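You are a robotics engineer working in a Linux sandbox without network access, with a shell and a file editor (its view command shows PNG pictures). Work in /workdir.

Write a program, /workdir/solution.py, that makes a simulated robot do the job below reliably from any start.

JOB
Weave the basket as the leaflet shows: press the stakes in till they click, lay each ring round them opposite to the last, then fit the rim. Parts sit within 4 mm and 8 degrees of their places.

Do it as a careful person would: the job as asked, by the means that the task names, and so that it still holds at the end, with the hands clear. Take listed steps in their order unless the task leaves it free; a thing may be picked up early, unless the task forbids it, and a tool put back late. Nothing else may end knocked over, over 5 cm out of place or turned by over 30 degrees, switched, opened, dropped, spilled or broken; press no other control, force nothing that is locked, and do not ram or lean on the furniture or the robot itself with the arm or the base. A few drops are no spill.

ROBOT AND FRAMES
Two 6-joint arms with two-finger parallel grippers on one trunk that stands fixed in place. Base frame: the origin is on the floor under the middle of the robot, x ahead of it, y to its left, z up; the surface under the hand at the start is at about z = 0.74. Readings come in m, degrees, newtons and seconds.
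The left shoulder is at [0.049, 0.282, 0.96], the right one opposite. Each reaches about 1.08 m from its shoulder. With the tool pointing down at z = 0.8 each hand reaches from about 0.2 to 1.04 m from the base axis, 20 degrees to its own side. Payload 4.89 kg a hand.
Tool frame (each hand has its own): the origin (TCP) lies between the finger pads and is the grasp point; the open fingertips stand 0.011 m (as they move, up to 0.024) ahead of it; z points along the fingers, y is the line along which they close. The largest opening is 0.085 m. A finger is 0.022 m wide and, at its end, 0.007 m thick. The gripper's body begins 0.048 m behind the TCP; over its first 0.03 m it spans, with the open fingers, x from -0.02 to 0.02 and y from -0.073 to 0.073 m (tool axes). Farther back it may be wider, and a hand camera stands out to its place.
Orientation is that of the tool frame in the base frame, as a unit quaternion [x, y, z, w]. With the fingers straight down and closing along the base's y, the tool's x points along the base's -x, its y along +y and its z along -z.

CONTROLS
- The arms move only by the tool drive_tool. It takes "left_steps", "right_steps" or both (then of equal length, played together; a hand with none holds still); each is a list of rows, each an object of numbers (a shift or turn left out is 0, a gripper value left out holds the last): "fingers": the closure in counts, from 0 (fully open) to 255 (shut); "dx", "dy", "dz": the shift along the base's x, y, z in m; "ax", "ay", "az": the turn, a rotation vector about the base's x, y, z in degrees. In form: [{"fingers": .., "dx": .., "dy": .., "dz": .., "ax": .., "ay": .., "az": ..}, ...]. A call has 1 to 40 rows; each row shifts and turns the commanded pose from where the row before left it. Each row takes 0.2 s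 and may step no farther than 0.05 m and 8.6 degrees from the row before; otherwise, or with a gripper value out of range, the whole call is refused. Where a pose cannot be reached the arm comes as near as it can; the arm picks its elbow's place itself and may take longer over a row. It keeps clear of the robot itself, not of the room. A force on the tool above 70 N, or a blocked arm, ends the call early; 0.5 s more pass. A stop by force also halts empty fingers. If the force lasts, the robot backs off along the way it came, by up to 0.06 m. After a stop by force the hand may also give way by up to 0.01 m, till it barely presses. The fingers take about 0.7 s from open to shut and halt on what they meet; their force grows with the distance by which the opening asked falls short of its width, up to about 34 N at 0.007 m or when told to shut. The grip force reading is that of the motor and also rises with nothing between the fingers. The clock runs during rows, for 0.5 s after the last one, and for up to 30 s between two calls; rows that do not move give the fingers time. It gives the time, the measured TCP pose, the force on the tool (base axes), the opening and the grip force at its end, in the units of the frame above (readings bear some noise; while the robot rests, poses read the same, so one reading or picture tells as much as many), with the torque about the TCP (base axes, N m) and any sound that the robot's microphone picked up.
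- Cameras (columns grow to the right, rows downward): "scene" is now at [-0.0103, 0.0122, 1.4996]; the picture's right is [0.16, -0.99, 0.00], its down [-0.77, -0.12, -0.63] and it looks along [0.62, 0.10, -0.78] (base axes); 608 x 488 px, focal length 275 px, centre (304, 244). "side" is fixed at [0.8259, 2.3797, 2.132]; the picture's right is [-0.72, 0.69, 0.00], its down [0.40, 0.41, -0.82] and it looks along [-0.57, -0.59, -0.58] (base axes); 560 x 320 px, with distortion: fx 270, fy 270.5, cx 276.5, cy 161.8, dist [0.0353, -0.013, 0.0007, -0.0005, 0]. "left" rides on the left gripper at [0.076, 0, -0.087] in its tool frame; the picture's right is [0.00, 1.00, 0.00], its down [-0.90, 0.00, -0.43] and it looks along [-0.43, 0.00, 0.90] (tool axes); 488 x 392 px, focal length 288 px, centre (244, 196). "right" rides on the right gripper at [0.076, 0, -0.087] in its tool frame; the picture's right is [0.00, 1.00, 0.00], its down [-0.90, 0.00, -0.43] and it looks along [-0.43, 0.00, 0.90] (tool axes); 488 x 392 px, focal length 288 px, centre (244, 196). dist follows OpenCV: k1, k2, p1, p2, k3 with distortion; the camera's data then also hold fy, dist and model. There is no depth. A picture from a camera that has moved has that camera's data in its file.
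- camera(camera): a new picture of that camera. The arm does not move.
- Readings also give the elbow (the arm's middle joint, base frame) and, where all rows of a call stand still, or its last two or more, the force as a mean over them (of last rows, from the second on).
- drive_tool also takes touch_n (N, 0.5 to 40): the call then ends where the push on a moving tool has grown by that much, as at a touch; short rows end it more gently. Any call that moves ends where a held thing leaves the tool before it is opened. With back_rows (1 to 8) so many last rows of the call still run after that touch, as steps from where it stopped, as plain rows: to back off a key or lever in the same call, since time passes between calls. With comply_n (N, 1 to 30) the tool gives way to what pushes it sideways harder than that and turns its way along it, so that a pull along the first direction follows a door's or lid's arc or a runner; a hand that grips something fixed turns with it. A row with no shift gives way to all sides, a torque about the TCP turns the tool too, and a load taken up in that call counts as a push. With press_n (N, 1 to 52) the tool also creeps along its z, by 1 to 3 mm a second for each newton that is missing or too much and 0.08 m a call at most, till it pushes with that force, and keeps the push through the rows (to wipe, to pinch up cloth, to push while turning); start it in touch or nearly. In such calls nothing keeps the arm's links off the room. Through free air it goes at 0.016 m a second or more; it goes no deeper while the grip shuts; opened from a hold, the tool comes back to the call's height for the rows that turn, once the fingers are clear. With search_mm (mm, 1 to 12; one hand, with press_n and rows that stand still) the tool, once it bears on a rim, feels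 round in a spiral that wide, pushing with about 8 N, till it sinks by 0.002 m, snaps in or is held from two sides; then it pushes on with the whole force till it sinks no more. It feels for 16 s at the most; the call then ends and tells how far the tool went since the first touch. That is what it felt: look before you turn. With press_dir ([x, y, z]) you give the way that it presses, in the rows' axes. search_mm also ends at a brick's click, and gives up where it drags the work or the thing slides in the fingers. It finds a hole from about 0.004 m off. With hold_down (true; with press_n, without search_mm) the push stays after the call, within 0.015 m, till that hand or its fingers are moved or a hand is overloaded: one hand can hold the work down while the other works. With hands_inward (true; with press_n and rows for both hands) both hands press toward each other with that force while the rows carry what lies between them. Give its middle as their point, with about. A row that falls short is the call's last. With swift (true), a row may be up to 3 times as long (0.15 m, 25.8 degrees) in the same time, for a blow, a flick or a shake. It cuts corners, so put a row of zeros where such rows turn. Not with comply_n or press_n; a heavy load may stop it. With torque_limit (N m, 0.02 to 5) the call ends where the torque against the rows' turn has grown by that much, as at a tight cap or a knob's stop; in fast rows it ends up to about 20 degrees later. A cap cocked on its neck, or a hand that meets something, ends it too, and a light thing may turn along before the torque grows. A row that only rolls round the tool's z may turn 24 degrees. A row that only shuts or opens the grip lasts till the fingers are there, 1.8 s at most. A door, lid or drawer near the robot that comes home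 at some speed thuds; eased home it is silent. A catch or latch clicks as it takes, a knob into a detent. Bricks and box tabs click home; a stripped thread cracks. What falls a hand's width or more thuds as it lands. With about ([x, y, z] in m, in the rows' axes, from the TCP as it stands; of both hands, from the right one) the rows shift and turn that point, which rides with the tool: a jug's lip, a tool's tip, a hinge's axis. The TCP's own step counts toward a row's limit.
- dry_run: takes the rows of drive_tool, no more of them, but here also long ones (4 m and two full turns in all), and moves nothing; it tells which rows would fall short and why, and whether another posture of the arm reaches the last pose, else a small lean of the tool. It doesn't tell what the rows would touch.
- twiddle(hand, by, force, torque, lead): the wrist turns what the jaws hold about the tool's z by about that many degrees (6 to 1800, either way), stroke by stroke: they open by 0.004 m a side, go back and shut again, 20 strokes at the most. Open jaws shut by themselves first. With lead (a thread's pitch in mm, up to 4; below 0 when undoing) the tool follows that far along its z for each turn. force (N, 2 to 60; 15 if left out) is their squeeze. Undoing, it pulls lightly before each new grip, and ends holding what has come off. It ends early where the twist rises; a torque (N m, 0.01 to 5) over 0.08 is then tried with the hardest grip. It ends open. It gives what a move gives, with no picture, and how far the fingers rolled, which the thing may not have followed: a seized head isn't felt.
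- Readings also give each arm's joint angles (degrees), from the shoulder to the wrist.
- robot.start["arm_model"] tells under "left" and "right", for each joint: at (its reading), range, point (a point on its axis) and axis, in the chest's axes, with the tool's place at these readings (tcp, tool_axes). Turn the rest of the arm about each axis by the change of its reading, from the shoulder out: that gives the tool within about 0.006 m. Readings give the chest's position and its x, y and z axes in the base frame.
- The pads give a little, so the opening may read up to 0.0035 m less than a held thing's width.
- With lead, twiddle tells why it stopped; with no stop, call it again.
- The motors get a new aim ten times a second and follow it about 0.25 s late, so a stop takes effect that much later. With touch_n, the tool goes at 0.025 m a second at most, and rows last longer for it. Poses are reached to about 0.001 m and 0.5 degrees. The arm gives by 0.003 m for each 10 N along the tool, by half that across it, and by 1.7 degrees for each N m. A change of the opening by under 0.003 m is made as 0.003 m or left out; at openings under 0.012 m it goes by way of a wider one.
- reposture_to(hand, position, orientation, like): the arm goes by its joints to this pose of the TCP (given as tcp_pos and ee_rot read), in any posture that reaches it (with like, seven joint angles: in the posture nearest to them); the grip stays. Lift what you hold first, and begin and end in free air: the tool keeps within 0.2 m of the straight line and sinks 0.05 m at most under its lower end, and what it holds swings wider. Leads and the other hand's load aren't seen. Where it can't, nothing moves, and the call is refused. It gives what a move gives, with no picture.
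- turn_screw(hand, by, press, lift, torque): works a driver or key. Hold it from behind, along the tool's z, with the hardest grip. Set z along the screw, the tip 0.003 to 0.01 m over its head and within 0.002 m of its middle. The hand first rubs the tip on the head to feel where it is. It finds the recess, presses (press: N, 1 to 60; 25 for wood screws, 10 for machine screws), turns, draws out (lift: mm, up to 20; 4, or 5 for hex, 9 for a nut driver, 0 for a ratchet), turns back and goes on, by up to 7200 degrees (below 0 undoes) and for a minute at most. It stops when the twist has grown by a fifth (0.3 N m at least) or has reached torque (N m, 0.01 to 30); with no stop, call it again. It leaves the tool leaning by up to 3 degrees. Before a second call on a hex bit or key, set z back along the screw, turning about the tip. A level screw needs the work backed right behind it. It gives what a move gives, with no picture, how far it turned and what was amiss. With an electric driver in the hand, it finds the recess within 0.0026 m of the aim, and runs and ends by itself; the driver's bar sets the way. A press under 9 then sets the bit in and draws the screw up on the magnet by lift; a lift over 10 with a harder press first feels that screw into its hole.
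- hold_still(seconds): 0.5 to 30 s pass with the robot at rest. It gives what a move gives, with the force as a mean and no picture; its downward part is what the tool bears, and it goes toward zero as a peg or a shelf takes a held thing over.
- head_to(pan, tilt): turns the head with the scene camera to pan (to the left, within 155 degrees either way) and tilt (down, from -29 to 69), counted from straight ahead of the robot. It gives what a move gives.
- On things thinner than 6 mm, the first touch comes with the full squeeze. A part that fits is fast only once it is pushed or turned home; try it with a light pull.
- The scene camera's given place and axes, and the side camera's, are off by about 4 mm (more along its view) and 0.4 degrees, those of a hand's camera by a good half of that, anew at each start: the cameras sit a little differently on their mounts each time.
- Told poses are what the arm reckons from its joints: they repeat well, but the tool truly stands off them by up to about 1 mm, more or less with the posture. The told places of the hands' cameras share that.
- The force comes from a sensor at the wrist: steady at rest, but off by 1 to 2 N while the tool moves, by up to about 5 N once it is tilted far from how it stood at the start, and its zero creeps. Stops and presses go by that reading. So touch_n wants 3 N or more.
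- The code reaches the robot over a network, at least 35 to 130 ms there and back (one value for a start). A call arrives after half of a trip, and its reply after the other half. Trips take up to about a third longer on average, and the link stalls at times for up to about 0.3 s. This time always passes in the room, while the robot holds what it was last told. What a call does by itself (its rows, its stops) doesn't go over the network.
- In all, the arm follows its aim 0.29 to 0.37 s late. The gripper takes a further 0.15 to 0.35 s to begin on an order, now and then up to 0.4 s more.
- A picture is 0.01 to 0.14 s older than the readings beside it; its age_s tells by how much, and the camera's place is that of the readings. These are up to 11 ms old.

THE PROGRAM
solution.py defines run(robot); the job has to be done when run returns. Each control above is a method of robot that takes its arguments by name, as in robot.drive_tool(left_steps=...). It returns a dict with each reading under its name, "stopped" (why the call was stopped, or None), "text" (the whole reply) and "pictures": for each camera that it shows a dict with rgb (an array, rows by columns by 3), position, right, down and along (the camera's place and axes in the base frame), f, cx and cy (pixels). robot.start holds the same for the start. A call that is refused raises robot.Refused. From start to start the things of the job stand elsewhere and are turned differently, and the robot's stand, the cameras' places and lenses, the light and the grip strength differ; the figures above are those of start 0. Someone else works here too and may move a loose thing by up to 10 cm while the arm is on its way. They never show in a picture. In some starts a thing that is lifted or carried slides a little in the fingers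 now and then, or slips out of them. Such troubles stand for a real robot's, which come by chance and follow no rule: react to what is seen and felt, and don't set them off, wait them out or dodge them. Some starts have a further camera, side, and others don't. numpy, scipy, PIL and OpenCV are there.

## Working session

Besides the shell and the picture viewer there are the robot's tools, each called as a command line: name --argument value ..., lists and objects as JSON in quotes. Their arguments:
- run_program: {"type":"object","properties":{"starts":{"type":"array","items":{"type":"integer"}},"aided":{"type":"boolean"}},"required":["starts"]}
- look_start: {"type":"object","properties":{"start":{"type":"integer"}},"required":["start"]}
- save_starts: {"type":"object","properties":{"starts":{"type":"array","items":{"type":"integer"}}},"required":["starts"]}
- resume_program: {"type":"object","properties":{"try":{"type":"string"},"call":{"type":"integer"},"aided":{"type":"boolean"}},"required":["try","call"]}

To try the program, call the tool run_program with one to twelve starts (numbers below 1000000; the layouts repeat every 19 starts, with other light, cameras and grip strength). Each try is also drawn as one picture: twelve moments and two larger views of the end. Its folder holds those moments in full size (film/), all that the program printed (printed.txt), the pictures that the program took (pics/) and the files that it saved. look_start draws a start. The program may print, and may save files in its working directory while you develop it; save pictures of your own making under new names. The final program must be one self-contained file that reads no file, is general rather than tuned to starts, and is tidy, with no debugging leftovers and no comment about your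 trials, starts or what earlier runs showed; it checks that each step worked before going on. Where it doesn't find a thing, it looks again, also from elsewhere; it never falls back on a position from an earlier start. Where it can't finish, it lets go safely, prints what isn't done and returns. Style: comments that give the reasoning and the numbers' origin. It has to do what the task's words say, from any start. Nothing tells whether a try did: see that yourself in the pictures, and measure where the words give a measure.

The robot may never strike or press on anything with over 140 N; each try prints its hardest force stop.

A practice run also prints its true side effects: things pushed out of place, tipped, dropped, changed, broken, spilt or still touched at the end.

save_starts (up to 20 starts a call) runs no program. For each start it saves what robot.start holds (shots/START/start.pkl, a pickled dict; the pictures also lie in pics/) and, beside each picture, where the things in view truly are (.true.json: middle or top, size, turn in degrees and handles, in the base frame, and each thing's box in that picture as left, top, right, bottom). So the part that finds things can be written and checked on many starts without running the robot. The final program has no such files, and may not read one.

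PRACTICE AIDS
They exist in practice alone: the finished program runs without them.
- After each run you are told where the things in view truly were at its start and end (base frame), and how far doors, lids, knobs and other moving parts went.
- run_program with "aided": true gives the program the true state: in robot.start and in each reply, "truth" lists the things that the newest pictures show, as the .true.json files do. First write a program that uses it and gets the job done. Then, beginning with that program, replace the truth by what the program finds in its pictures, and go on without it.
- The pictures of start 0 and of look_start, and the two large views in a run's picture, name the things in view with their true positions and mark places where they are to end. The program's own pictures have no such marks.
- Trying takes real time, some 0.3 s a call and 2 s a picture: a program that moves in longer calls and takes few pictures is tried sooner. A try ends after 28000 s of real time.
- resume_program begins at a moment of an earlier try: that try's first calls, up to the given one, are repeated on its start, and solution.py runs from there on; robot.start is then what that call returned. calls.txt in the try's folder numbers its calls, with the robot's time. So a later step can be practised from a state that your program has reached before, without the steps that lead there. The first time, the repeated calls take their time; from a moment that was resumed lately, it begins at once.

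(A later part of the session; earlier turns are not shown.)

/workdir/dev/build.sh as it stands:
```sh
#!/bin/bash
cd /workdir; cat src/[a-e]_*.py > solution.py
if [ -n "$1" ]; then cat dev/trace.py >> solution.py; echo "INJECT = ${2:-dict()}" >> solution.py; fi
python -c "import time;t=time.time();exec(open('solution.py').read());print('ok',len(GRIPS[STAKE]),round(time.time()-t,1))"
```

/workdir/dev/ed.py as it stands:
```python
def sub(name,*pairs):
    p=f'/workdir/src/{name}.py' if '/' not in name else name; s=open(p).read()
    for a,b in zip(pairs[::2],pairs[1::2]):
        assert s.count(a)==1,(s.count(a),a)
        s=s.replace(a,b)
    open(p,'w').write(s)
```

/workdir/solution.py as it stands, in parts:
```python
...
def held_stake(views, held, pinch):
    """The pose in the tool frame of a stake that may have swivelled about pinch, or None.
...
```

```bash
cd /workdir && sed -n 1,420p src/e_job.py
```

```text
# --------------------------------------------------------------------- job

# Views as (distance, yaw, lean): from near and far, from both sides and from straight above.
CALIBRATION_VIEWS = ((0.17, 80, -25), (0.16, 80, 0), (0.16, 0, 15), (0.16, -80, 0),
                     (0.23, -80, -25))
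SEARCH_VIEWS = ((0.32, 0, 0), (0.33, 75, 10), (0.31, 0, -25), (0.33, -75, 10), (0.38, 0, 25))


class Weaver:
    """Does the job with one arm at a time, while the other waits."""

    def __init__(self, robot):
        self.robot = robot
        self.arms = [Arm(robot, "left"), Arm(robot, "right")]
        self.arm, self.other = self.arms
        self.bench = self.block = None
        self.to_do = ([STAKE] * len(HOLES) + [RINGS[colour] for colour in RING_ORDER] + [RIM])

    def use(self, arm):
        if arm is not self.arm:
            self.arm.park()
            self.arm, self.other = arm, self.arm
        return arm

    # -- finding things

    def head_views(self):
        for aim in (None, (0, 50), (30, 45), (-30, 45)):
            if aim:
                self.robot.head_to(pan=aim[0], tilt=aim[1])
            yield View(self.robot.camera(camera="scene")["pictures"]["scene"])

    def calibrate_on(self, arm, guess):
        """Calibrate the arm's camera on the base; tell whether the base was there."""
        self.use(arm).travel(arm.viewpoint(guess.p, 0.28, 0), opening=MAX_OPEN)
        views = [arm.look()]
        base, quality = base_by_holes(views[0], guess)
        if quality < 0.4:
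            return False
        for view in CALIBRATION_VIEWS:
            arm.travel(arm.viewpoint(base.p, *view), base.p[2] + 0.05)
            views.append(arm.look())
        for _ in range(2):
            arm.mount, base = calibrate(views, base)
        arm.base = base
        return agreement(BASE, base, views) > 0.45

    def find_base(self):
        """Calibrate both arms on the base, and give wide views of the table round it."""
        middle = np.array([0.6, 0.0, TABLE_Z + BASE_H])     # of the range that the hands reach
        for scene in self.head_views():
            for guess, score in spot(BASE, scene, middle, 0.45, 5)[:2]:
                views = [scene]
                for arm in self.arms:
                    if score < 0.15 or not self.calibrate_on(arm, guess):
                        break
                    half = arm.base.p + [0.0, 0.17 * arm.outward, -BASE_H]
                    arm.travel(arm.viewpoint(half, 0.42, -arm.facing(half), -10))
                    views.append(arm.look())
                else:
                    scene.camera = scene.camera.shifted(self.arm.base.p - guess.p)
                    return views
        raise Trouble("the base is not to be seen")

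    def peer(self, target, distance, yaw, lean):
        """A picture from that viewpoint, or None where the hand has no room there."""
        pose = self.arm.viewpoint(target, distance, yaw, lean)
        tall = self.bench.clutter[self.bench.clutter[:, 2] > CLEAR_Z]
        if gaps(pose, hand_boxes(0.0, MAX_OPEN), tall).min(initial=1.0) < 0.005:
            return None
        self.arm.travel(pose, opening=MAX_OPEN)
        return self.arm.look()

    def sweep(self, first):
        """Table points to search about, from first outward, each with the nearer arm in use."""
        grid = [self.bench.on_table(self.bench.base.p) + [x, y, 0.0]
                for x in (-0.17, 0.08) for y in (-0.4, -0.2, 0.0, 0.2, 0.4)]
        for middle in [self.bench.on_table(first)] + sorted(
                grid, key=lambda point: level_distance(point, first)):
            self.use(min(self.arms, key=lambda arm: level_distance(arm.pivot, middle)
                         - 0.1 * (arm is self.arm)))
            yield middle

    def find_block(self, views):
        """Find the stakes' block in the views or in new ones, and measure it from close by."""
        top = self.bench.on_table(self.bench.base.p) + BLOCK_H * UP
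        more = (self.peer(middle, 0.36, 0, 0) for middle in self.sweep(top))
        for view in itertools.chain(views, filter(None, more)):
            for guess, score in spot(BLOCK, view, top, 0.45, 8, 0.004)[:1]:
                if score > 0.4 and level_distance(guess.p, top) > STAND_R:
                    arm = self.use(min(self.arms, key=lambda a: level_distance(a.pivot, guess.p)))
                    arm.travel(arm.viewpoint(guess.p, 0.28, 0))
                    near = arm.look()
                    self.block, quality = fit(BLOCK, [near], guess, LYING)
                    if quality > 0.5:
                        return near
        raise Trouble("the block with the stakes is not to be seen")

    def survey(self):
        """Find the base, the stakes, the rings and the rim, and map what else stands near."""
        for arm in self.arms:
            arm.park()
        views = self.find_base()
        left, right = (arm.base for arm in self.arms)
        bench = self.bench = Bench(Pose((left.p + right.p) / 2, right.R))
        views.append(self.find_block(views[:0:-1]))     # the hands' views, the newest first
        bench.add_fixed(self.block, rectangle(*BLOCK_HALF), BLOCK_H)
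        bench.parts = [Part(STAKE, pose) for pose in stakes_in(self.block)]
        middle, missing = bench.on_table(bench.base.p), self.to_do[len(HOLES):]
        matches = [(score, shape, pose) for shape in dict.fromkeys(missing) for view in views[:3]
                   for pose, score in spot(shape, view, middle + shape.height * UP, 0.45, 6)]
        for score, shape, pose in sorted(matches, key=lambda match: -match[0]):
            if (score > 0.3 and shape in missing and not bench.is_known(shape, pose)
                    and level_distance(pose.p, middle) > STAND_R):
                bench.parts.append(Part(shape, pose))
                missing.remove(shape)
        bench.parts += [Part(shape, Pose(middle), astray=True) for shape in missing]
        bench.clutter = clutter_in(views, middle)
        bench.sift_clutter()

    def note_pose(self, part, pose, views):
        """Keep a measured pose; a part that may well lie flat on the table is taken to do so.

        A shadow along its foot can draw a free fit down by 5 mm."""
        shape = part.shape
        part.pose, part.astray = shape.righted(pose), False
        flat = shape.lying(self.bench.on_table(part.middle), part.pose.yaw)
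        rise = (part.pose(shape.face) - flat(shape.face))[:, 2].max()
        # Guesses 2 mm apart keep the fit from settling on the wrong side of a thin wall.
        guesses = [flat] + [flat.shifted(off) for off in loop(0.002, 6)]
        flat, quality = best_fit(shape, views, guesses, LYING, 0.002, Pose(part.middle))
        if rise < 0.004 or quality > agreement(shape, pose, views):
            part.pose = flat

    def upright(self, part, views, middle):
        """Fits of a stake standing near middle: in a slot, in a hole, or where it was let go."""
        bench, free = self.bench, Pose(self.bench.on_table(part.pose.p))
        # One that has not clicked stands 1.5 mm high in its hole.
        holes = [bench.base * Pose(hole - (HOLE_DEPTH - 0.0015) * UP) for hole in HOLES]
        for guess in stakes_in(self.block) + holes + [free]:
            if level_distance(guess.p, middle) < 0.13:
                pose, quality = fit(STAKE, views, guess, (0.001, 0.001, 0.0001, 1, 1, 1), 0.002)
                # In light from above, about a seventh of its edges are too faint to show.
                yield pose, quality + 0.14

    def sightings(self, part, views, middle):
        """The poses in which the views may show the part, each with its margin over chance."""
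        bench, shape = self.bench, part.shape
        for view in views:
            view.hide_behind(bench.bodies())
        finds = hunt(shape, views, middle, bench)
        if shape is STAKE:
            finds += self.upright(part, views, middle)
        for pose, quality in finds:
            # Chance edges make up to 0.7 of an outline.  Next to base and block less must do,
            # as shadows and like colours blot out some of it there.
            at = Part(shape, pose).middle
            near = min(level_distance(at, thing.p) for thing in (bench.base, self.block)) < 0.1
            missed = sum(np.linalg.norm(at - miss) < 0.02 for miss in part.missed)
            if not bench.is_known(shape, pose):
                yield pose, quality - (0.62 if near else 0.75) - 0.06 * missed, views

    def seek(self, part, place):
        """Find a part that fell or was moved: near its last place first, then all round.

        Tells whether it turns out to lie in its place on the base."""
        shape, bench = part.shape, self.bench
        best = None, -0.1, []       # a doubtful sighting is tried once all else has been searched
        for middle in self.sweep(part.middle):
            views, found = [], []
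            for view in filter(None, (self.peer(middle, *view) for view in SEARCH_VIEWS)):
                views.append(view)
                if shape is not STAKE:      # one picture is enough for what lies flat
                    found = [(pose, 0.0, views) for pose, score in
                             spot(shape, view, middle + shape.height * UP, 0.25, 5)
                             if score > 0.55 and not bench.is_known(shape, pose)]
                if found and not part.missed:
                    break
            if len(views) >= 3 and (part.missed or not found):
                if level_distance(middle, bench.base.p) < 0.13:
                    self.follow_base(views)
                    if shape is not STAKE and lies_at(shape, views, self.arm.base * place):
                        return True
                found += self.sightings(part, views, middle)
            best = max([best] + found, key=BY_QUALITY)
            if best[1] >= 0:
                break
        pose, _, part.views = best
        if pose is None:
            raise Trouble(f"the {shape.name} is not to be found")
        self.note_pose(part, pose, part.views)
        bench.sift_clutter()
        return False

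    def follow_base(self, views):
        """Measure how far the base has turned on its stand; give its pose as the views show it."""
        shape = BASE if STAKE in self.to_do else Fence
        guesses = [self.arm.base.spun(yaw) for yaw in range(-21, 22, 3)]
        pose, quality = best_fit(shape, views, guesses, (7e-4, 7e-4, 1e-5, 0.01, 0.01, 3.0), 0.002)
        # Half way between two holes only the base's round edge and chance edges would agree.
        if quality < 0.2 + agreement(shape, pose.spun(22.5), views):
            return self.arm.base
        turned = pose.yaw - self.arm.base.yaw
        for owner in self.arms + [self.bench]:
            owner.base = owner.base.spun(turned)
        for part in self.bench.parts:
            part.pose = self.bench.base * part.place if part.place else part.pose
        return pose

    # -- handling things

    def confirm(self, part):
        """Measure the part from just above it; tell whether it is still there."""
        shape, view = part.shape, self.arm.look()
        pose, _ = refine(shape, [view] + part.views, part.pose)
        # The arm errs by up to 1 mm between postures; only this last one counts for the grasp.
        pose, quality = fit(shape, [view], pose, (5e-4, 5e-4, 1e-4, 0.01, 0.01, 1.0), 0.003,
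                            Pose(Part(shape, pose).middle))
        if quality < (0.35 if part.views else 0.55) or not has_its_colour(shape, pose, [view]):
            return False
        self.note_pose(part, pose, [view])
        return True

    def shove(self, part, place):
        """Push a stake that is hemmed in on its sides along its length, out into the open."""
        plan = part.shape is STAKE and self.bench.plan([self.arm, self.other], part, place, SHOVES)
        if not plan:
            part.missed.append(part.middle)     # the sighting may have been false
            if len(part.missed) > 2:
                raise Trouble(f"no hand can get at the {part.shape.name}")
            return
        arm = self.use(plan.arm)
        arm.travel(plan.tool.shifted(0.04 * UP), opening=0.0)
        if arm.move(plan.tool, step=0.004, touch_n=4):
            onward = heading(bearing(part.middle - plan.tool(plan.grip.pinch.p)))
            arm.move(plan.tool.shifted(0.05 * onward), step=0.004, touch_n=4)
        part.failed.append(plan.tool)

    def pick(self, part, place):
        """Try to grasp the part.  Gives its seat if it is held in a grip that leads there."""
        measured = part.standing        # a stake's slot tells its place well enough
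        while True:
            plan = self.bench.plan([self.arm, self.other], part, place,
                                   TOP_GRIPS if part.standing else GRIPS[part.shape])
            if plan is None:
                return self.shove(part, place)
            arm, grip, tool, seat = plan
            above = tool.shifted(-0.04 * way_in(tool))
            if level_distance(arm.pose.p, above.p) < 0.015 and arm.pose.angle_to(above) < 15:
                arm.move(above, opening=grip.opening)
            else:
                self.use(arm).travel(above, opening=grip.opening)
            if measured:
                break
            measured = self.confirm(part)
            if not measured:
                part.missed += [part.middle] if part.views else []
                return None
        # To get round a lying stake the fingertips feel for what it lies on.
        feel = 0.002 if part.shape is STAKE and not part.standing else 0.0
        lowest = tool.shifted(feel * way_in(tool))
        if arm.move(lowest, step=0.003 if feel else 0.005, touch_n=4):
            arm.settle(lowest)
        else:
            arm.move(arm.pose.shifted(0.0006 * UP))
        if np.linalg.norm(arm.pose.p - tool.p) < 0.004:
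            arm.fingers(grip.width - 0.006 if grip.width > 0.03 else 0.0)
            # A band that is pinched askew may twist till it lies flat between the pads.
            if (grip.width - 0.0035 if grip.ready else 0.0015) < arm.width < grip.width + 0.004:
                arm.holding = arm.width
                part.grip, part.views, part.missed, part.failed = grip, [], [], []
                part.held = arm.pose.inverse() * tool * grip.held
                part.held.p[1] = grip.held.p[1]     # the fingers have centred it
                return seat
            part.missed += [part.middle] if arm.width < 0.0015 else []
            arm.fingers(grip.opening)
        arm.move(above, step=0.015)
        part.failed.append(tool)
        return None

    def carry(self, part, pose):
        """Lift the held part and take it to that pose."""
        goal = pose * part.held.inverse()
        start, end = self.bench.lowest_way(self.arm, part, goal)
        self.arm.move(start, step=0.012)
        return self.arm.move(end, goal, step=0.025)

    def let_go(self, part):
        arm = self.arm
        part.pose, arm.holding = part.shape.righted(arm.pose * part.held), 0.0
        arm.fingers(part.grip.opening)
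        arm.move(arm.pose.at_height(max(CLEAR_Z, arm.pose.p[2] + 0.03)), step=0.02)

    def set_aside(self, part, place):
        """Lay the held part down on a free piece of the table."""
        arm, part.astray = self.arm, True
        self.carry(part, self.bench.resting_pose([arm, self.other], part, place))
        arm.move(arm.pose.shifted(-0.03 * UP), step=0.003, touch_n=4)
        self.let_go(part)

    # -- the job's steps

    def raise_foot(self, part, height):
        """Move straight up or down till the held stake's foot is that high above the base."""
        arm = self.arm
        rise = arm.base.p[2] + height - arm.pose(part.held.p)[2]
        if rise > 0.001:
            arm.move(arm.pose.shifted(rise * UP), step=0.006)
        elif rise < -0.001:
            arm.move(arm.pose.shifted(rise * UP), step=0.006, touch_n=5)

    def poke(self, part, seat):
        """Lower the held stake toward seat till it touches; give how deep its foot went."""
        arm = self.arm
        over = seat.shifted((HOLE_DEPTH + 0.006) * UP)
        arm.move(over * part.held.inverse(), step=0.004, touch_n=5)
        # The wrist stops up to 0.5 degrees short, nearly 1 mm at the foot: make that up.
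        for _ in range(3):
            off = (seat.p - arm.pose(part.held.p)) * [1, 1, 0]
            if np.linalg.norm(off) < 0.0004 or arm.stopped:
                break
            arm.move(arm.pose.shifted(off - 0.001 * UP))
        if not arm.stopped:
            arm.move(arm.pose.shifted(-0.022 * UP), step=0.002, touch_n=5)
        return arm.base.p[2] - arm.pose(part.held.p)[2]

    def gauge(self, part, seat):
        """Measure the held stake thoroughly; tell whether its foot was seen."""
        arm = self.arm
        # Standing it on the bare base tells how far out it is held, which no picture does.
        self.raise_foot(part, 0.007)
        depth = self.poke(part, seat.shifted(0.008 * heading(bearing(seat.p - arm.base.p))))
        part.held = arm.pose.inverse() * (arm.pose * part.held).shifted(depth * UP)
        # The pictures are taken from heights at which no other stake hides the foot.
        sight = np.linspace(arm.pose(CAMERA_AT), arm.pose(part.held.p), 60)
        things, views = cKDTree(self.bench.bodies(part)), []
        for height in np.arange(0.012, 0.16, 0.02):
            if len(views) < 3 and things.query(sight + height * UP)[0].min() > 0.004:
                self.raise_foot(part, height)
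                views.append(arm.look())
        held = held_stake(views, part.held, part.grip.pinch)
        part.held = held or part.held
        return held is not None

    def press_in(self, part, seat):
        """Put the held stake in its hole; tell whether it clicked."""
        arm = self.arm
        if not self.carry(part, arm.base * seat.at_height(0.015)):
            return False
        # From 7 mm up the foot shows against the dark hole.  With the holes measured in the
        # same picture, the arm's own error drops out.
        self.raise_foot(part, 0.007)
        view = arm.look()
        hole = self.follow_base([view]) * seat
        if part.standing:
            part.held = arm.pose.inverse() * fit(
                STAKE_OVER_HOLE, [view], arm.pose * part.held,
                (0.001, 1e-4, 1e-4, 0.03, 2.0, 0.01), 0.003, arm.pose * part.grip.pinch)[0]
            if self.press(part, hole):
                return True
        if not self.gauge(part, hole):
            return False
        # A hole catches the foot from about 1 mm off.  The doubt lies mostly along the pads.
        steps = 0.0012 * heading(arm.pose.yaw + np.array([0.0, 90.0]))
        for off in sorted(itertools.product(range(-3, 4), (-1, 0, 1)), key=np.linalg.norm)[:17]:
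            self.raise_foot(part, 0.007)
            hole = self.follow_base([arm.look()]) * seat
            if self.press(part, hole.shifted(off @ steps)):
                return True
        return False

    def press(self, part, seat):
        """One try at the hole; tell whether the stake clicked in and was let go."""
        arm = self.arm
        if self.poke(part, seat) > HOLE_DEPTH / 2 or arm.clicked:
            for force in (10, 20, 30):      # the stake slides in the fingers at about 23 N
                clicked = arm.clicked
                arm.move(arm.pose.shifted(-0.012 * UP), step=0.002, touch_n=force)
                if clicked or arm.clicked:
                    self.let_go(part)
                    return True
        return False

    def is_laid(self, part, place):
        """Look, from a second side if need be, whether the ring or rim sits in its place."""
        arm, views = self.arm, []
        place, target = arm.base * place, arm.base.p + 0.05 * UP
        yaw = np.clip(wrap(arm.pose.yaw - arm.facing(target)), -90, 90)
        for yaw in (yaw, yaw - np.copysign(60.0, yaw)):
            arm.travel(arm.viewpoint(target, 0.21, yaw), opening=MAX_OPEN)
            views.append(arm.look())
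            if lies_at(part.shape, views, place):
                return True
        return False

    def thread_on(self, part, seat):
        """Lower the held ring or rim over the stakes; tell whether it went down."""
        arm = self.arm
        hover = seat.at_height(STAKE_L - HOLE_DEPTH + part.shape.height + 0.018)
        if not self.carry(part, arm.base * hover):
            return False
        for _ in range(3):
            view = arm.look()
            pose = held_flat(part.shape, view, arm.pose * part.held, arm.pose * part.grip.pinch)
            if pose is None:
                return False
            part.held = arm.pose.inverse() * pose
            self.follow_base([view])
            arm.settle(arm.base * hover.shifted(-0.012 * UP) * part.held.inverse())
            goal = arm.base * seat.shifted(-0.002 * UP) * part.held.inverse()
            arm.move(goal, step=0.004, touch_n=5)
            if arm.pose.p[2] < goal.p[2] + 0.005:
                self.let_go(part)
                return True
            arm.move(arm.base * hover * part.held.inverse(), step=0.008)
        return False

    def install(self, part, place):
        """Bring the part to its place on the base, starting afresh after any mishap."""
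        put = self.press_in if part.shape is STAKE else self.thread_on
```

```bash
cd /workdir && sed -n 416,490p src/e_job.py; grep -n "def held_stake" -A48 src/b_vision.py
```

```text
        return False

    def install(self, part, place):
        """Bring the part to its place on the base, starting afresh after any mishap."""
        put = self.press_in if part.shape is STAKE else self.thread_on
        for _ in range(10):
            try:
                done = part.astray and self.seek(part, place)
                if not done:
                    seat = self.pick(part, place)
                    done = (seat is not None and put(part, seat)
                            and (part.shape is STAKE or self.is_laid(part, place)))
                if self.arm.holding:
                    self.set_aside(part, place)
            except Slipped:
                self.let_go(part)
                done = False
            part.astray = not done
            if done:
                part.place, part.pose = place, self.bench.base * place
                self.to_do.remove(part.shape)
                return
        raise Trouble(f"the {part.shape.name} would not go in its place")

    def set_stakes(self):
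        # The nearest stake goes in the farthest hole, so that none is in the way of the next.
        base = self.bench.base
        stakes = sorted((part for part in self.bench.parts if part.shape is STAKE),
                        key=lambda part: level_distance(part.middle, base.p))
        holes = sorted(HOLES, key=lambda hole: -level_distance(base(hole), self.block.p))
        for count, part in enumerate(stakes):
            try:
                self.install(part, Pose(holes[0] - HOLE_DEPTH * UP))
                holes.pop(0)
            except Trouble:
                # One that fell among the others may be got at once they are gone.
                if count >= len(HOLES):
                    raise
                part.astray = True
                stakes.append(part)

    def weave(self):
        """Lay the rings, each turned by one stake from the last, and then the rim."""
        waiting = [part for part in self.bench.parts if part.shape is not STAKE]
        height = 0.0
        for count, shape in enumerate(list(self.to_do)):
            part = min((part for part in waiting if part.shape is shape),
                       key=lambda part: part.astray)
            height += shape.height
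            self.install(part, Pose(height * UP).spun(45.0 * count))
            waiting.remove(part)

    def withdraw(self):
        """Put down what is still held, and take both hands clear."""
        for arm in (self.arm, self.other):
            if arm.holding:
                arm.holding = 0.0
                arm.move(arm.pose.at_height(TABLE_Z), step=0.005, touch_n=4)
                arm.fingers(arm.width + 0.012)
            arm.park()


def run(robot):
    weaver = Weaver(robot)
    try:
        weaver.survey()
        weaver.set_stakes()
        weaver.weave()
        print("Done: eight stakes clicked in; eight rings and the rim seen in their places.")
    except (Trouble, robot.Refused) as trouble:
        print(f"Stopped: {trouble}.  Not fitted:", ", ".join(s.name for s in weaver.to_do))
    weaver.withdraw()
402:def held_stake(views, held, pinch):
403-    """The pose in the tool frame of a stake that may have swivelled about pinch, or None.
404-
405-    Flat pads leave it no sideways play, so it only looks longer or shorter.  Its end is
406-    the edge that keeps its place in pictures from several heights."""
407-    eye = views[0].tool.inverse()(views[0].camera.p)
408-    side, foot = pinch.R[:, 1], held(STAKE.skin[:32])
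409-    onward = unit(np.cross(side, held.p - eye))
410-    end = foot[(foot @ onward).argmax()]
411-    steps = np.arange(-60, 61) * views[0].pixel_size(views[0].tool(end)) / 2
412-    line = end + steps[:, None] * onward
413-    change = np.ones(len(steps))
414-    for view in views:
415-        rgb = np.mean([view.colours(view.tool(line + y * side)) for y in (-0.001, 0, 0.001)], 0)
416-        change *= 0.01 + 2 * np.linalg.norm(np.gradient(rgb, axis=0), axis=1) / (rgb.mean() + 40)
417-    change **= 1 / len(views)
418-    best = 2 + (change / (1 + (steps / 0.012) ** 2))[2:-2].argmax()
419-    if change[best] < 0.04:
420-        return None
421-    seen = np.average(line[best - 2:best + 3], 0, change[best - 2:best + 3] ** 4)
422-    across, end = unit(np.cross(side, seen - eye)), held.inverse()(end)
423-    for _ in range(3):
424-        slope = sensitivity(pinch, held([end]), across[None])[0, 4]
425-        pitch = np.clip((seen - held(end)) @ across / slope, -8, 8)
426-        held = pinch.nudged([0, 0, 0, 0, pitch, 0]) * pinch.inverse() * held
427-    return held
428-
429-
430-def lies_at(shape, views, place):
431-    """Whether a ring or the rim is seen in its place, to the job's 4 mm and within 5 degrees.
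432-
433-    The layer below draws the fit down, so only a rise counts against it."""
434-    pose, quality = fit(shape, views, place, (0.002, 0.002, 0.003, 2, 2, 2), 0.002)
435-    return (quality > 0.48 and has_its_colour(shape, pose, views) and pose.angle_to(place) < 5
436-            and np.hypot(level_distance(pose.p, place.p), max(pose.p[2] - place.p[2], 0)) < 0.004)
437-
438-
439-def refine(shape, views, guess):
440-    """Fit a part that may lie anyhow; of a stake, also tell the point from the foot."""
441-    if shape is not STAKE:
442-        # The outline fits roughly however it is spun, so the spin has to be tried out.
443-        best = fit(shape, views, guess, ANYHOW, 0.002)
444-        for reach in (0.007, 0.004):
445-            spun = [best[0].spun(shape.period * step / 4) for step in range(4)]
446-            best = max(best, best_fit(shape, views, spun, ANYHOW, reach), key=BY_QUALITY)
447-        return best
448-    # A stake's long sides fit wherever it is slid to, so its ends have to be tried out.
449-    pose, _ = best_fit(shape, views, [guess.nudged([0, 0, 0.007 * step, 0, 0, 0])
450-                                      for step in range(-5, 6)], ANYHOW)
```

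```bash
cd /workdir && cat dev/trace.py dev/ed.py dev/odd.sh; ls runs | tail -20
```

```text
# ===== DEV ONLY =====
import pickle, time, traceback
np.set_printoptions(precision=4, suppress=True, linewidth=200)
LOG, TXT, DEPTH = [], [], [0]
def say(*a): TXT.append('  ' * DEPTH[0] + ' '.join(str(x) for x in a))
def brief(x):
    if isinstance(x, Pose): return f'P{x.p} y{x.yaw:.0f} t{x.tilt:.0f}'
    if isinstance(x, Part): return f'<{x.shape.name} {x.middle} t{x.pose.tilt:.0f} y{x.pose.yaw:.0f}{" astray" * x.astray}>'
    if isinstance(x, Grip): return f'G(pinch{x.pinch.p} w{x.width} c{x.cost:.1f} a{180 - x.held.tilt:.0f} h{x.held.inverse()(x.pinch.p)[2]:.3f} {x.ready})'
    if isinstance(x, Arm): return x.side
    if isinstance(x, View): return f'V{getattr(x, "n", "")}'
    if isinstance(x, (Flat, Rod)): return x.name
    if isinstance(x, np.ndarray) and x.size > 6: return f'[{len(x)}]'
    if isinstance(x, (list, tuple)): return '(' + ', '.join(brief(y) for y in x[:6]) + ')'
    if isinstance(x, (float, np.floating)): return f'{x:.3f}'
    return str(x)
COUNT = {}
def traced(owner, name, skip=1):
    get = owner.get if isinstance(owner, dict) else lambda n: getattr(owner, n)
    f = get(name)
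    def g(*a, **k):
        COUNT[name] = COUNT.get(name, 0) + 1
        say('>' + name, *[brief(x) for x in a[skip:]]); n = len(TXT); DEPTH[0] += 1; t = time.process_time()
        if name == 'hunt': LOG.append(dict(tag='hunt', shape=a[0].name, views=[v.n for v in a[1]], middle=a[2], rest=(a[3].bodies(), np.float32(a[3].clutter))))
        try: r = f(*a, **k)
        except Exception as e:
            DEPTH[0] -= 1; say('!' + name, repr(e)); raise
        DEPTH[0] -= 1; t = time.process_time() - t
        out = f' = {brief(r)}' + (f' [{t:.0f}s]' if t > 2 else '')
        if len(TXT) == n: TXT[-1] += out
        else: say('<' + name + out)
        return r
    owner.__setitem__(name, g) if isinstance(owner, dict) else setattr(owner, name, g)
_sight = Weaver.sightings
Weaver.sightings = lambda *a: sorted(_sight(*a), key=BY_QUALITY, reverse=True)[:2]
for n in 'shove follow_base sightings calibrate_on find_block seek confirm pick poke gauge set_aside press_in is_laid thread_on install'.split(): traced(Weaver, n)
for n in 'plan lowest_way'.split(): traced(Bench, n, 9)
_hunt = hunt
def hunt(shape, views, middle, *rest):
    F = sorted(_hunt(shape, views, middle, *rest), key=BY_QUALITY, reverse=True)
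    if not INJECT.get('oracle'): return F
    nm = {'stake': 'stake', 'rim': 'rim'}.get(shape.name, shape.name.split()[0] + ' wavy')
    known = [p.middle for p in W[0].bench.parts if not p.astray and p.shape is shape]
    T = [t for v in views for t in LOG[v.n]['truth'] if nm in t['name'] and np.abs(t['centre'] - middle)[:2].max() < .19
         and all(np.linalg.norm(t['centre'] - q) > .012 for q in known)]
    if not T: return F
    t = min(T[::-1], key=lambda t: round(float(level_distance(t['centre'], middle)), 2)); say('ORACLE', t)
    c = [0, 0, STAKE_L / 2 if shape is STAKE else -shape.height / 2]; tilt = t.get('tilt', 0)
    G = [f for f in F if f[1] > (.72 if shape is STAKE else .55) and not W[0].bench.is_known(shape, f[0])]
    if (np.linalg.norm(G[0][0](c) - t['centre']) < .004 if G else tilt < 3 and t['centre'][2] > .765): return F
    say('HUNTMISS', brief(G)); print('HUNTMISS', len(LOG) - 1, t['centre'], tilt)
    Rs = [turn('z', a) @ turn('y', tilt) @ turn('z', b) for a in range(0, 360, 2 if shape is STAKE else 15 if 2 < tilt < 178 else 360)
          for b in ([0] if shape is STAKE else np.arange(0, shape.period, 7.5))]
    best = max((Pose(t['centre'] - R @ c, R) for R in Rs), key=lambda p: agreement(shape, p, views[:3]))
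    p, q = fit(shape, views, best, ANYHOW); return [(p, q + (tilt > 3 or shape is not STAKE))]
for n in 'held_stake held_flat hunt lies_at'.split(): traced(globals(), n, 9)
def _look(self):
    rep = self.robot.camera(camera=self.side); pic = dict(rep['pictures'][self.side])
    v = View(pic, self.mount, self.pose, self.width); v.n = len(LOG)
    pic['rgb'] = cv2.imencode('.png', pic['rgb'])[1].tobytes()
    LOG.append(dict(tag='look', cam=self.side, pic=pic, truth=rep.get('truth'), mount=self.mount, tool=(self.pose.p, self.pose.R), width=self.width,
                    parts=[(p.shape.name, p.pose.p, p.pose.R, p.astray) for p in W[0].bench.parts] if W[0].bench else []))
    say('look', v.n); return v
Arm.look = _look
_note = Arm.note
def note(self, reply):
    _note(self, reply); self.reply = reply
Arm.note = note
_drive = Arm.drive
RNG = np.random.default_rng()
DROP = []
def drive(self, rows, **o):
    COUNT['drive'] = COUNT.get('drive', 0) + 1
    if COUNT['drive'] > INJECT.get('budget', 700): raise RuntimeError('budget')
    if DROP and self.holding and not o and 'fingers' not in rows[0]:
        DROP[0] -= len(rows)
        if DROP[0] < 0:
            rows = rows[:DROP.pop()] + [{}]; rows[max(0, len(rows) - 4)]['fingers'] = self.counts(self.width + 0.008); self.holding = 0.0
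            _drive(self, rows); say('INJECTED DROP', self.pose.p); COUNT['injected'] = COUNT.get('injected', 0) + 1
            raise Slipped
    try: _drive(self, rows, **o)
    except Slipped:
        say('SLIPPED', self.pose.p); print('SLIPPED', self.pose.p, self.width); raise
    finally:
        r = self.reply
        if o or self.stopped or r.get('heard') or (len(rows) == 2 and 'fingers' in rows[0]):
            say(f'drive t{r["t"]:.0f}', self.side, o, self.pose.p, 'w', self.width, r[self.side + '_ft_force'], self.stopped[:40], r.get('heard', ''))
Arm.drive = drive
_carry = Weaver.carry
def carry(self, part, pose):
    if not hasattr(part, 'once') and RNG.random() < INJECT.get(part.shape.name.split()[-1], 0):
        goal = pose * part.held.inverse(); a, b = self.bench.lowest_way(self.arm, part, goal)
        n1, n2 = len(self.arm.path(self.arm.pose, a, .012)) + 2, len(self.arm.path(a, b, .025))
        DROP[:] = [n1 + int(RNG.integers(-3, n2 // 2 if RNG.random() < .6 else n2 + 3))]
    part.once = True
    try: return _carry(self, part, pose)
    finally: DROP.clear()
Weaver.carry = carry
W = []
_init = Weaver.__init__
def init(self, robot): W.append(self); _init(self, robot)
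Weaver.__init__ = init
_survey = Weaver.survey
def survey(self):
    _survey(self); say('base', brief(self.bench.base), 'block', brief(self.block), [brief(a.base) for a in self.arms])
    for p in self.bench.parts[8:]: say(brief(p))
    LOG.append(dict(tag='bench', base=(self.bench.base.p, self.bench.base.R), block=(self.block.p, self.block.R), clutter=np.float32(self.bench.clutter)))
Weaver.survey = survey
_run = run
def run(robot):
    try: _run(robot)
    except Exception: print(traceback.format_exc()[-900:])
    finally:
        print({k: v for k, v in COUNT.items() if k in 'drive seek hunt pick poke gauge set_aside injected'.split()}, f'cpu {time.process_time():.0f}')
        pickle.dump(LOG, open('data.pkl', 'wb')); open('log.txt', 'w').write('\n'.join(TXT) + '\n')
def sub(name,*pairs):
    p=f'/workdir/src/{name}.py' if '/' not in name else name; s=open(p).read()
    for a,b in zip(pairs[::2],pairs[1::2]):
        assert s.count(a)==1,(s.count(a),a)
        s=s.replace(a,b)
    open(p,'w').write(s)
#!/bin/bash
cd /workdir; for r in runs/$1*; do echo "== $r"; dev/brief.sh $(basename $r) | sed 's/ b-\?[01]\b//g; s/(c1.5 a30 h.091 T)//' | grep -v "^stake: [lr] p1\?[0-9] presT$\|: [lr] threT is_lT$"; done; date
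015_start9
016_start17
016_start18
016_start28
016_start29
016_start31
016_start35
017_start19
017_start21
017_start24
017_start26
017_start30
017_start33
018_start31
019_start20
019_start22
019_start23
019_start25
019_start27
019_start32
```

```bash
cd /workdir && PYTHONPATH=dev python - <<'E'
from ed import *
sub('e_job', "        held = held_stake(views, part.held, part.grip.pinch)\n", "        held = held_stake(views, part.held, part.grip.pinch) if views else None\n")
E
dev/build.sh && awk 'length>100' solution.py | wc -l && python -m pyflakes solution.py 2>&1 | head; rm -rf /tmp/src_020; cp -r src /tmp/src_020; md5sum solution.py
```

```text
ok 753 1.2
0
python3.13: No module named pyflakes
9e7e56025c65f175193dc6e9b79973a2  solution.py
```

run_program --starts '[38,39,40,41,42,43]'

```text
start 38: the program ran to its end; ended at 645 s after 346 calls; force stops 0; side effects: none; picture: runs/020_start38/film.png
truly, at the start (base frame, m): orange wavy ring middle [0.412, 0.153, 0.745], turned -90.0 degrees; orange wavy ring middle [0.54, -0.147, 0.745], turned -45.0 degrees; white wavy ring middle [0.708, 0.388, 0.745], turned -82.0 degrees; green wavy ring middle [0.66, -0.022, 0.745], turned -52.0 degrees; green wavy ring middle [0.505, -0.016, 0.745], turned -96.0 degrees; white wavy ring middle [0.531, 0.284, 0.745], turned -3.0 degrees; orange wavy ring middle [0.66, -0.147, 0.745], turned -97.0 degrees; orange wavy ring middle [0.66, 0.258, 0.745], turned -45.0 degrees; basket rim middle [0.76, 0.118, 0.744], turned -80.0 degrees; rolled paper stake middle [0.758, -0.037, 0.802], turned 90.0 degrees; rolled paper stake middle [0.758, -0.077, 0.802], turned 90.0 degrees; rolled paper stake middle [0.758, -0.117, 0.802], turned 90.0 degrees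; rolled paper stake middle [0.758, -0.157, 0.801], turned 90.0 degrees; rolled paper stake middle [0.802, -0.037, 0.802], turned 90.0 degrees; rolled paper stake middle [0.802, -0.077, 0.802], turned 90.0 degrees; rolled paper stake middle [0.802, -0.117, 0.802], turned 90.0 degrees
truly, at the end (base frame, m): orange wavy ring middle [0.606, 0.118, 0.783], turned -45.0 degrees; orange wavy ring middle [0.604, 0.119, 0.773], turned 2.0 degrees; white wavy ring middle [0.605, 0.118, 0.822], turned -135.0 degrees; green wavy ring middle [0.606, 0.118, 0.813], turned -90.0 degrees; green wavy ring middle [0.606, 0.117, 0.803], turned -45.0 degrees; white wavy ring middle [0.606, 0.117, 0.793], turned -89.0 degrees; orange wavy ring middle [0.605, 0.117, 0.832], turned -180.0 degrees; orange wavy ring middle [0.605, 0.117, 0.842], turned -45.0 degrees; basket rim middle [0.605, 0.117, 0.851], turned -44.0 degrees; rolled paper stake middle [0.576, 0.146, 0.812], turned 75.0 degrees; rolled paper stake middle [0.604, 0.158, 0.812], turned 60.0 degrees; rolled paper stake middle [0.577, 0.089, 0.812], turned -164.0 degrees; rolled paper stake middle [0.605, 0.078, 0.812], turned 105.0 degrees; rolled paper stake middle [0.565, 0.117, 0.812], turned 166.0 degrees; rolled paper stake middle [0.633, 0.147, 0.812], turned 90.0 degrees; rolled paper stake middle [0.645, 0.118, 0.812], turned -164.0 degrees
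Done: eight stakes clicked in; eight rings and the rim seen in their places.

start 39: the program ran to its end; ended at 673 s after 349 calls; force stops 0; side effects: none; picture: runs/020_start39/film.png
truly, at the start (base frame, m): orange wavy ring middle [0.575, 0.146, 0.745], turned -78.0 degrees; orange wavy ring middle [0.59, -0.247, 0.745], turned -45.0 degrees; white wavy ring middle [0.71, 0.283, 0.745], turned -83.0 degrees; green wavy ring middle [0.71, -0.122, 0.745], turned -52.0 degrees; green wavy ring middle [0.493, -0.026, 0.745], turned -67.0 degrees; white wavy ring middle [0.59, 0.283, 0.745], turned -38.0 degrees; orange wavy ring middle [0.715, -0.249, 0.745], turned -97.0 degrees; orange wavy ring middle [0.71, 0.158, 0.745], turned -45.0 degrees; basket rim middle [0.81, 0.018, 0.744], turned -80.0 degrees; rolled paper stake middle [0.808, -0.137, 0.802], turned 90.0 degrees; rolled paper stake middle [0.808, -0.177, 0.802], turned 90.0 degrees; rolled paper stake middle [0.808, -0.217, 0.802], turned 90.0 degrees; rolled paper stake middle [0.808, -0.257, 0.801], turned 90.0 degrees; rolled paper stake middle [0.852, -0.137, 0.802], turned 90.0 degrees; rolled paper stake middle [0.852, -0.177, 0.802], turned 90.0 degrees; rolled paper stake middle [0.852, -0.217, 0.802], turned 90.0 degrees
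truly, at the end (base frame, m): orange wavy ring middle [0.655, 0.016, 0.773], turned 177.0 degrees; orange wavy ring middle [0.656, 0.018, 0.783], turned -47.0 degrees; white wavy ring middle [0.655, 0.018, 0.822], turned -47.0 degrees; green wavy ring middle [0.655, 0.018, 0.813], turned -2.0 degrees; green wavy ring middle [0.656, 0.018, 0.803], turned -47.0 degrees; white wavy ring middle [0.656, 0.018, 0.793], turned 89.0 degrees; orange wavy ring middle [0.654, 0.018, 0.832], turned 179.0 degrees; orange wavy ring middle [0.654, 0.018, 0.842], turned -47.0 degrees; basket rim middle [0.655, 0.018, 0.851], turned -47.0 degrees; rolled paper stake middle [0.627, 0.046, 0.812], turned 133.0 degrees; rolled paper stake middle [0.656, 0.057, 0.812], turned 133.0 degrees; rolled paper stake middle [0.626, -0.01, 0.812], turned -167.0 degrees; rolled paper stake middle [0.654, -0.023, 0.812], turned 104.0 degrees; rolled paper stake middle [0.615, 0.018, 0.812], turned 164.0 degrees; rolled paper stake middle [0.684, 0.045, 0.812], turned -1.0 degrees; rolled paper stake middle [0.695, 0.016, 0.812], turned -167.0 degrees
Done: eight stakes clicked in; eight rings and the rim seen in their places.

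start 40: the program ran to its end; ended at 957 s after 491 calls; force stops 1, the hardest at 92 N; side effects: ln post2 tipped; ln post2 was pushed out of place; picture: runs/020_start40/film.png
truly, at the start (base frame, m): orange wavy ring middle [0.482, 0.222, 0.745], turned -101.0 degrees; orange wavy ring middle [0.54, -0.148, 0.745], turned -45.0 degrees; white wavy ring middle [0.66, 0.383, 0.745], turned -83.0 degrees; green wavy ring middle [0.66, -0.022, 0.745], turned -52.0 degrees; green wavy ring middle [0.474, 0.01, 0.745], turned -79.0 degrees; white wavy ring middle [0.531, 0.37, 0.745], turned -52.0 degrees; orange wavy ring middle [0.66, -0.147, 0.745], turned -97.0 degrees; orange wavy ring middle [0.66, 0.257, 0.745], turned -45.0 degrees; basket rim middle [0.757, 0.119, 0.744], turned -83.0 degrees; rolled paper stake middle [0.758, -0.038, 0.802], turned 90.0 degrees; rolled paper stake middle [0.758, -0.078, 0.802], turned 90.0 degrees; rolled paper stake middle [0.758, -0.118, 0.802], turned 90.0 degrees; rolled paper stake middle [0.758, -0.158, 0.801], turned 90.0 degrees; rolled paper stake middle [0.802, -0.038, 0.802], turned 90.0 degrees; rolled paper stake middle [0.802, -0.077, 0.802], turned 90.0 degrees; rolled paper stake middle [0.802, -0.117, 0.802], turned 90.0 degrees
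truly, at the end (base frame, m): orange wavy ring middle [0.605, 0.117, 0.842], turned -46.0 degrees; orange wavy ring middle [0.605, 0.118, 0.773], turned 1.0 degrees; white wavy ring middle [0.606, 0.116, 0.793], turned 179.0 degrees; green wavy ring middle [0.606, 0.118, 0.803], turned -46.0 degrees; green wavy ring middle [0.605, 0.118, 0.813], turned -91.0 degrees; white wavy ring middle [0.606, 0.118, 0.822], turned 44.0 degrees; orange wavy ring middle [0.607, 0.117, 0.783], turned -138.0 degrees; orange wavy ring middle [0.605, 0.118, 0.832], turned -91.0 degrees; basket rim middle [0.605, 0.118, 0.851], turned -46.0 degrees; rolled paper stake middle [0.577, 0.146, 0.812], turned 44.0 degrees; rolled paper stake middle [0.606, 0.157, 0.812], turned 60.0 degrees; rolled paper stake middle [0.577, 0.089, 0.812], turned -166.0 degrees; rolled paper stake middle [0.605, 0.077, 0.812], turned 44.0 degrees; rolled paper stake middle [0.565, 0.118, 0.812], turned 163.0 degrees; rolled paper stake middle [0.634, 0.145, 0.812], turned 89.0 degrees; rolled paper stake middle [0.645, 0.117, 0.812], turned -165.0 degrees
Done: eight stakes clicked in; eight rings and the rim seen in their places.

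start 41: the program ran to its end; ended at 641 s after 330 calls; force stops 0; side effects: none; picture: runs/020_start41/film.png
truly, at the start (base frame, m): orange wavy ring middle [0.623, 0.255, 0.745], turned -87.0 degrees; orange wavy ring middle [0.64, -0.148, 0.745], turned -45.0 degrees; white wavy ring middle [0.76, 0.389, 0.745], turned -84.0 degrees; green wavy ring middle [0.76, -0.022, 0.745], turned -52.0 degrees; green wavy ring middle [0.533, 0.017, 0.745], turned -63.0 degrees; white wavy ring middle [0.64, 0.382, 0.745], turned -38.0 degrees; orange wavy ring middle [0.76, -0.147, 0.745], turned -97.0 degrees; orange wavy ring middle [0.782, 0.256, 0.745], turned -61.0 degrees; basket rim middle [0.857, 0.112, 0.744], turned -90.0 degrees; rolled paper stake middle [0.858, -0.038, 0.802], turned 90.0 degrees; rolled paper stake middle [0.858, -0.078, 0.802], turned 90.0 degrees; rolled paper stake middle [0.858, -0.118, 0.802], turned 90.0 degrees; rolled paper stake middle [0.858, -0.158, 0.801], turned 90.0 degrees; rolled paper stake middle [0.902, -0.077, 0.802], turned 90.0 degrees; rolled paper stake middle [0.902, -0.117, 0.802], turned 90.0 degrees; rolled paper stake middle [0.902, -0.158, 0.801], turned 90.0 degrees
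truly, at the end (base frame, m): orange wavy ring middle [0.704, 0.117, 0.832], turned -90.0 degrees; orange wavy ring middle [0.706, 0.118, 0.773], turned 2.0 degrees; white wavy ring middle [0.705, 0.117, 0.822], turned -44.0 degrees; green wavy ring middle [0.706, 0.117, 0.803], turned -44.0 degrees; green wavy ring middle [0.706, 0.117, 0.813], turned -89.0 degrees; white wavy ring middle [0.706, 0.117, 0.793], turned -179.0 degrees; orange wavy ring middle [0.707, 0.117, 0.783], turned -134.0 degrees; orange wavy ring middle [0.705, 0.118, 0.842], turned -44.0 degrees; basket rim middle [0.705, 0.118, 0.851], turned -44.0 degrees; rolled paper stake middle [0.677, 0.145, 0.812], turned 61.0 degrees; rolled paper stake middle [0.705, 0.157, 0.812], turned 136.0 degrees; rolled paper stake middle [0.677, 0.089, 0.812], turned -164.0 degrees; rolled paper stake middle [0.706, 0.077, 0.812], turned 105.0 degrees; rolled paper stake middle [0.665, 0.117, 0.812], turned 165.0 degrees; rolled paper stake middle [0.733, 0.146, 0.812], turned 91.0 degrees; rolled paper stake middle [0.745, 0.118, 0.812], turned -164.0 degrees
Done: eight stakes clicked in; eight rings and the rim seen in their places.

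start 42: the program ran to its end; ended at 666 s after 343 calls; force stops 0; side effects: none; picture: runs/020_start42/film.png
truly, at the start (base frame, m): orange wavy ring middle [0.532, 0.239, 0.745], turned -84.0 degrees; orange wavy ring middle [0.59, -0.148, 0.745], turned -45.0 degrees; white wavy ring middle [0.71, 0.383, 0.745], turned -83.0 degrees; green wavy ring middle [0.71, -0.022, 0.745], turned -52.0 degrees; green wavy ring middle [0.501, 0.021, 0.745], turned -70.0 degrees; white wavy ring middle [0.549, 0.378, 0.745], turned -47.0 degrees; orange wavy ring middle [0.71, -0.147, 0.745], turned -97.0 degrees; orange wavy ring middle [0.712, 0.257, 0.745], turned -46.0 degrees; basket rim middle [0.81, 0.117, 0.744], turned -80.0 degrees; rolled paper stake middle [0.808, -0.038, 0.802], turned 90.0 degrees; rolled paper stake middle [0.808, -0.078, 0.802], turned 90.0 degrees; rolled paper stake middle [0.808, -0.118, 0.802], turned 90.0 degrees; rolled paper stake middle [0.808, -0.158, 0.801], turned 90.0 degrees; rolled paper stake middle [0.852, -0.038, 0.802], turned 90.0 degrees; rolled paper stake middle [0.852, -0.077, 0.802], turned 90.0 degrees; rolled paper stake middle [0.852, -0.117, 0.802], turned 90.0 degrees
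truly, at the end (base frame, m): orange wavy ring middle [0.655, 0.118, 0.832], turned -92.0 degrees; orange wavy ring middle [0.657, 0.117, 0.783], turned -48.0 degrees; white wavy ring middle [0.654, 0.117, 0.822], turned -137.0 degrees; green wavy ring middle [0.655, 0.117, 0.803], turned -47.0 degrees; green wavy ring middle [0.655, 0.117, 0.813], turned -91.0 degrees; white wavy ring middle [0.656, 0.116, 0.793], turned -92.0 degrees; orange wavy ring middle [0.655, 0.117, 0.773], turned -91.0 degrees; orange wavy ring middle [0.655, 0.118, 0.842], turned -47.0 degrees; basket rim middle [0.655, 0.117, 0.851], turned -47.0 degrees; rolled paper stake middle [0.628, 0.146, 0.812], turned 73.0 degrees; rolled paper stake middle [0.656, 0.157, 0.812], turned 59.0 degrees; rolled paper stake middle [0.626, 0.09, 0.812], turned -167.0 degrees; rolled paper stake middle [0.654, 0.077, 0.812], turned 104.0 degrees; rolled paper stake middle [0.615, 0.118, 0.812], turned 164.0 degrees; rolled paper stake middle [0.684, 0.144, 0.812], turned 28.0 degrees; rolled paper stake middle [0.695, 0.116, 0.812], turned -167.0 degrees
Done: eight stakes clicked in; eight rings and the rim seen in their places.

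start 43: the program ran to its end; ended at 820 s after 434 calls; force stops 0; side effects: none; picture: runs/020_start43/film.png
truly, at the start (base frame, m): orange wavy ring middle [0.669, 0.151, 0.745], turned -92.0 degrees; orange wavy ring middle [0.69, -0.247, 0.745], turned -45.0 degrees; white wavy ring middle [0.881, 0.291, 0.745], turned -93.0 degrees; green wavy ring middle [0.81, -0.122, 0.745], turned -52.0 degrees; green wavy ring middle [0.583, -0.048, 0.745], turned -111.0 degrees; white wavy ring middle [0.69, 0.283, 0.745], turned -38.0 degrees; orange wavy ring middle [0.81, -0.247, 0.745], turned -97.0 degrees; orange wavy ring middle [0.834, 0.17, 0.745], turned 13.0 degrees; basket rim middle [0.895, 0.021, 0.744], turned -80.0 degrees; rolled paper stake middle [0.908, -0.137, 0.802], turned 90.0 degrees; rolled paper stake middle [0.908, -0.177, 0.802], turned 90.0 degrees; rolled paper stake middle [0.908, -0.217, 0.802], turned 90.0 degrees; rolled paper stake middle [0.908, -0.257, 0.801], turned 90.0 degrees; rolled paper stake middle [0.952, -0.137, 0.802], turned 90.0 degrees; rolled paper stake middle [0.952, -0.177, 0.802], turned 90.0 degrees; rolled paper stake middle [0.952, -0.217, 0.802], turned 90.0 degrees
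truly, at the end (base frame, m): orange wavy ring middle [0.756, 0.017, 0.783], turned -139.0 degrees; orange wavy ring middle [0.755, 0.018, 0.773], turned -1.0 degrees; white wavy ring middle [0.755, 0.017, 0.822], turned -135.0 degrees; green wavy ring middle [0.756, 0.018, 0.803], turned -135.0 degrees; green wavy ring middle [0.756, 0.018, 0.813], turned -91.0 degrees; white wavy ring middle [0.756, 0.017, 0.793], turned 0.0 degrees; orange wavy ring middle [0.755, 0.018, 0.832], turned -90.0 degrees; orange wavy ring middle [0.755, 0.017, 0.842], turned 45.0 degrees; basket rim middle [0.754, 0.017, 0.851], turned -46.0 degrees; rolled paper stake middle [0.726, 0.046, 0.812], turned 135.0 degrees; rolled paper stake middle [0.755, 0.057, 0.812], turned 134.0 degrees; rolled paper stake middle [0.726, -0.011, 0.812], turned -165.0 degrees; rolled paper stake middle [0.754, -0.023, 0.812], turned 90.0 degrees; rolled paper stake middle [0.715, 0.018, 0.812], turned 164.0 degrees; rolled paper stake middle [0.783, 0.046, 0.812], turned 90.0 degrees; rolled paper stake middle [0.795, 0.017, 0.812], turned -165.0 degrees
Done: eight stakes clicked in; eight rings and the rim seen in their places.
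```

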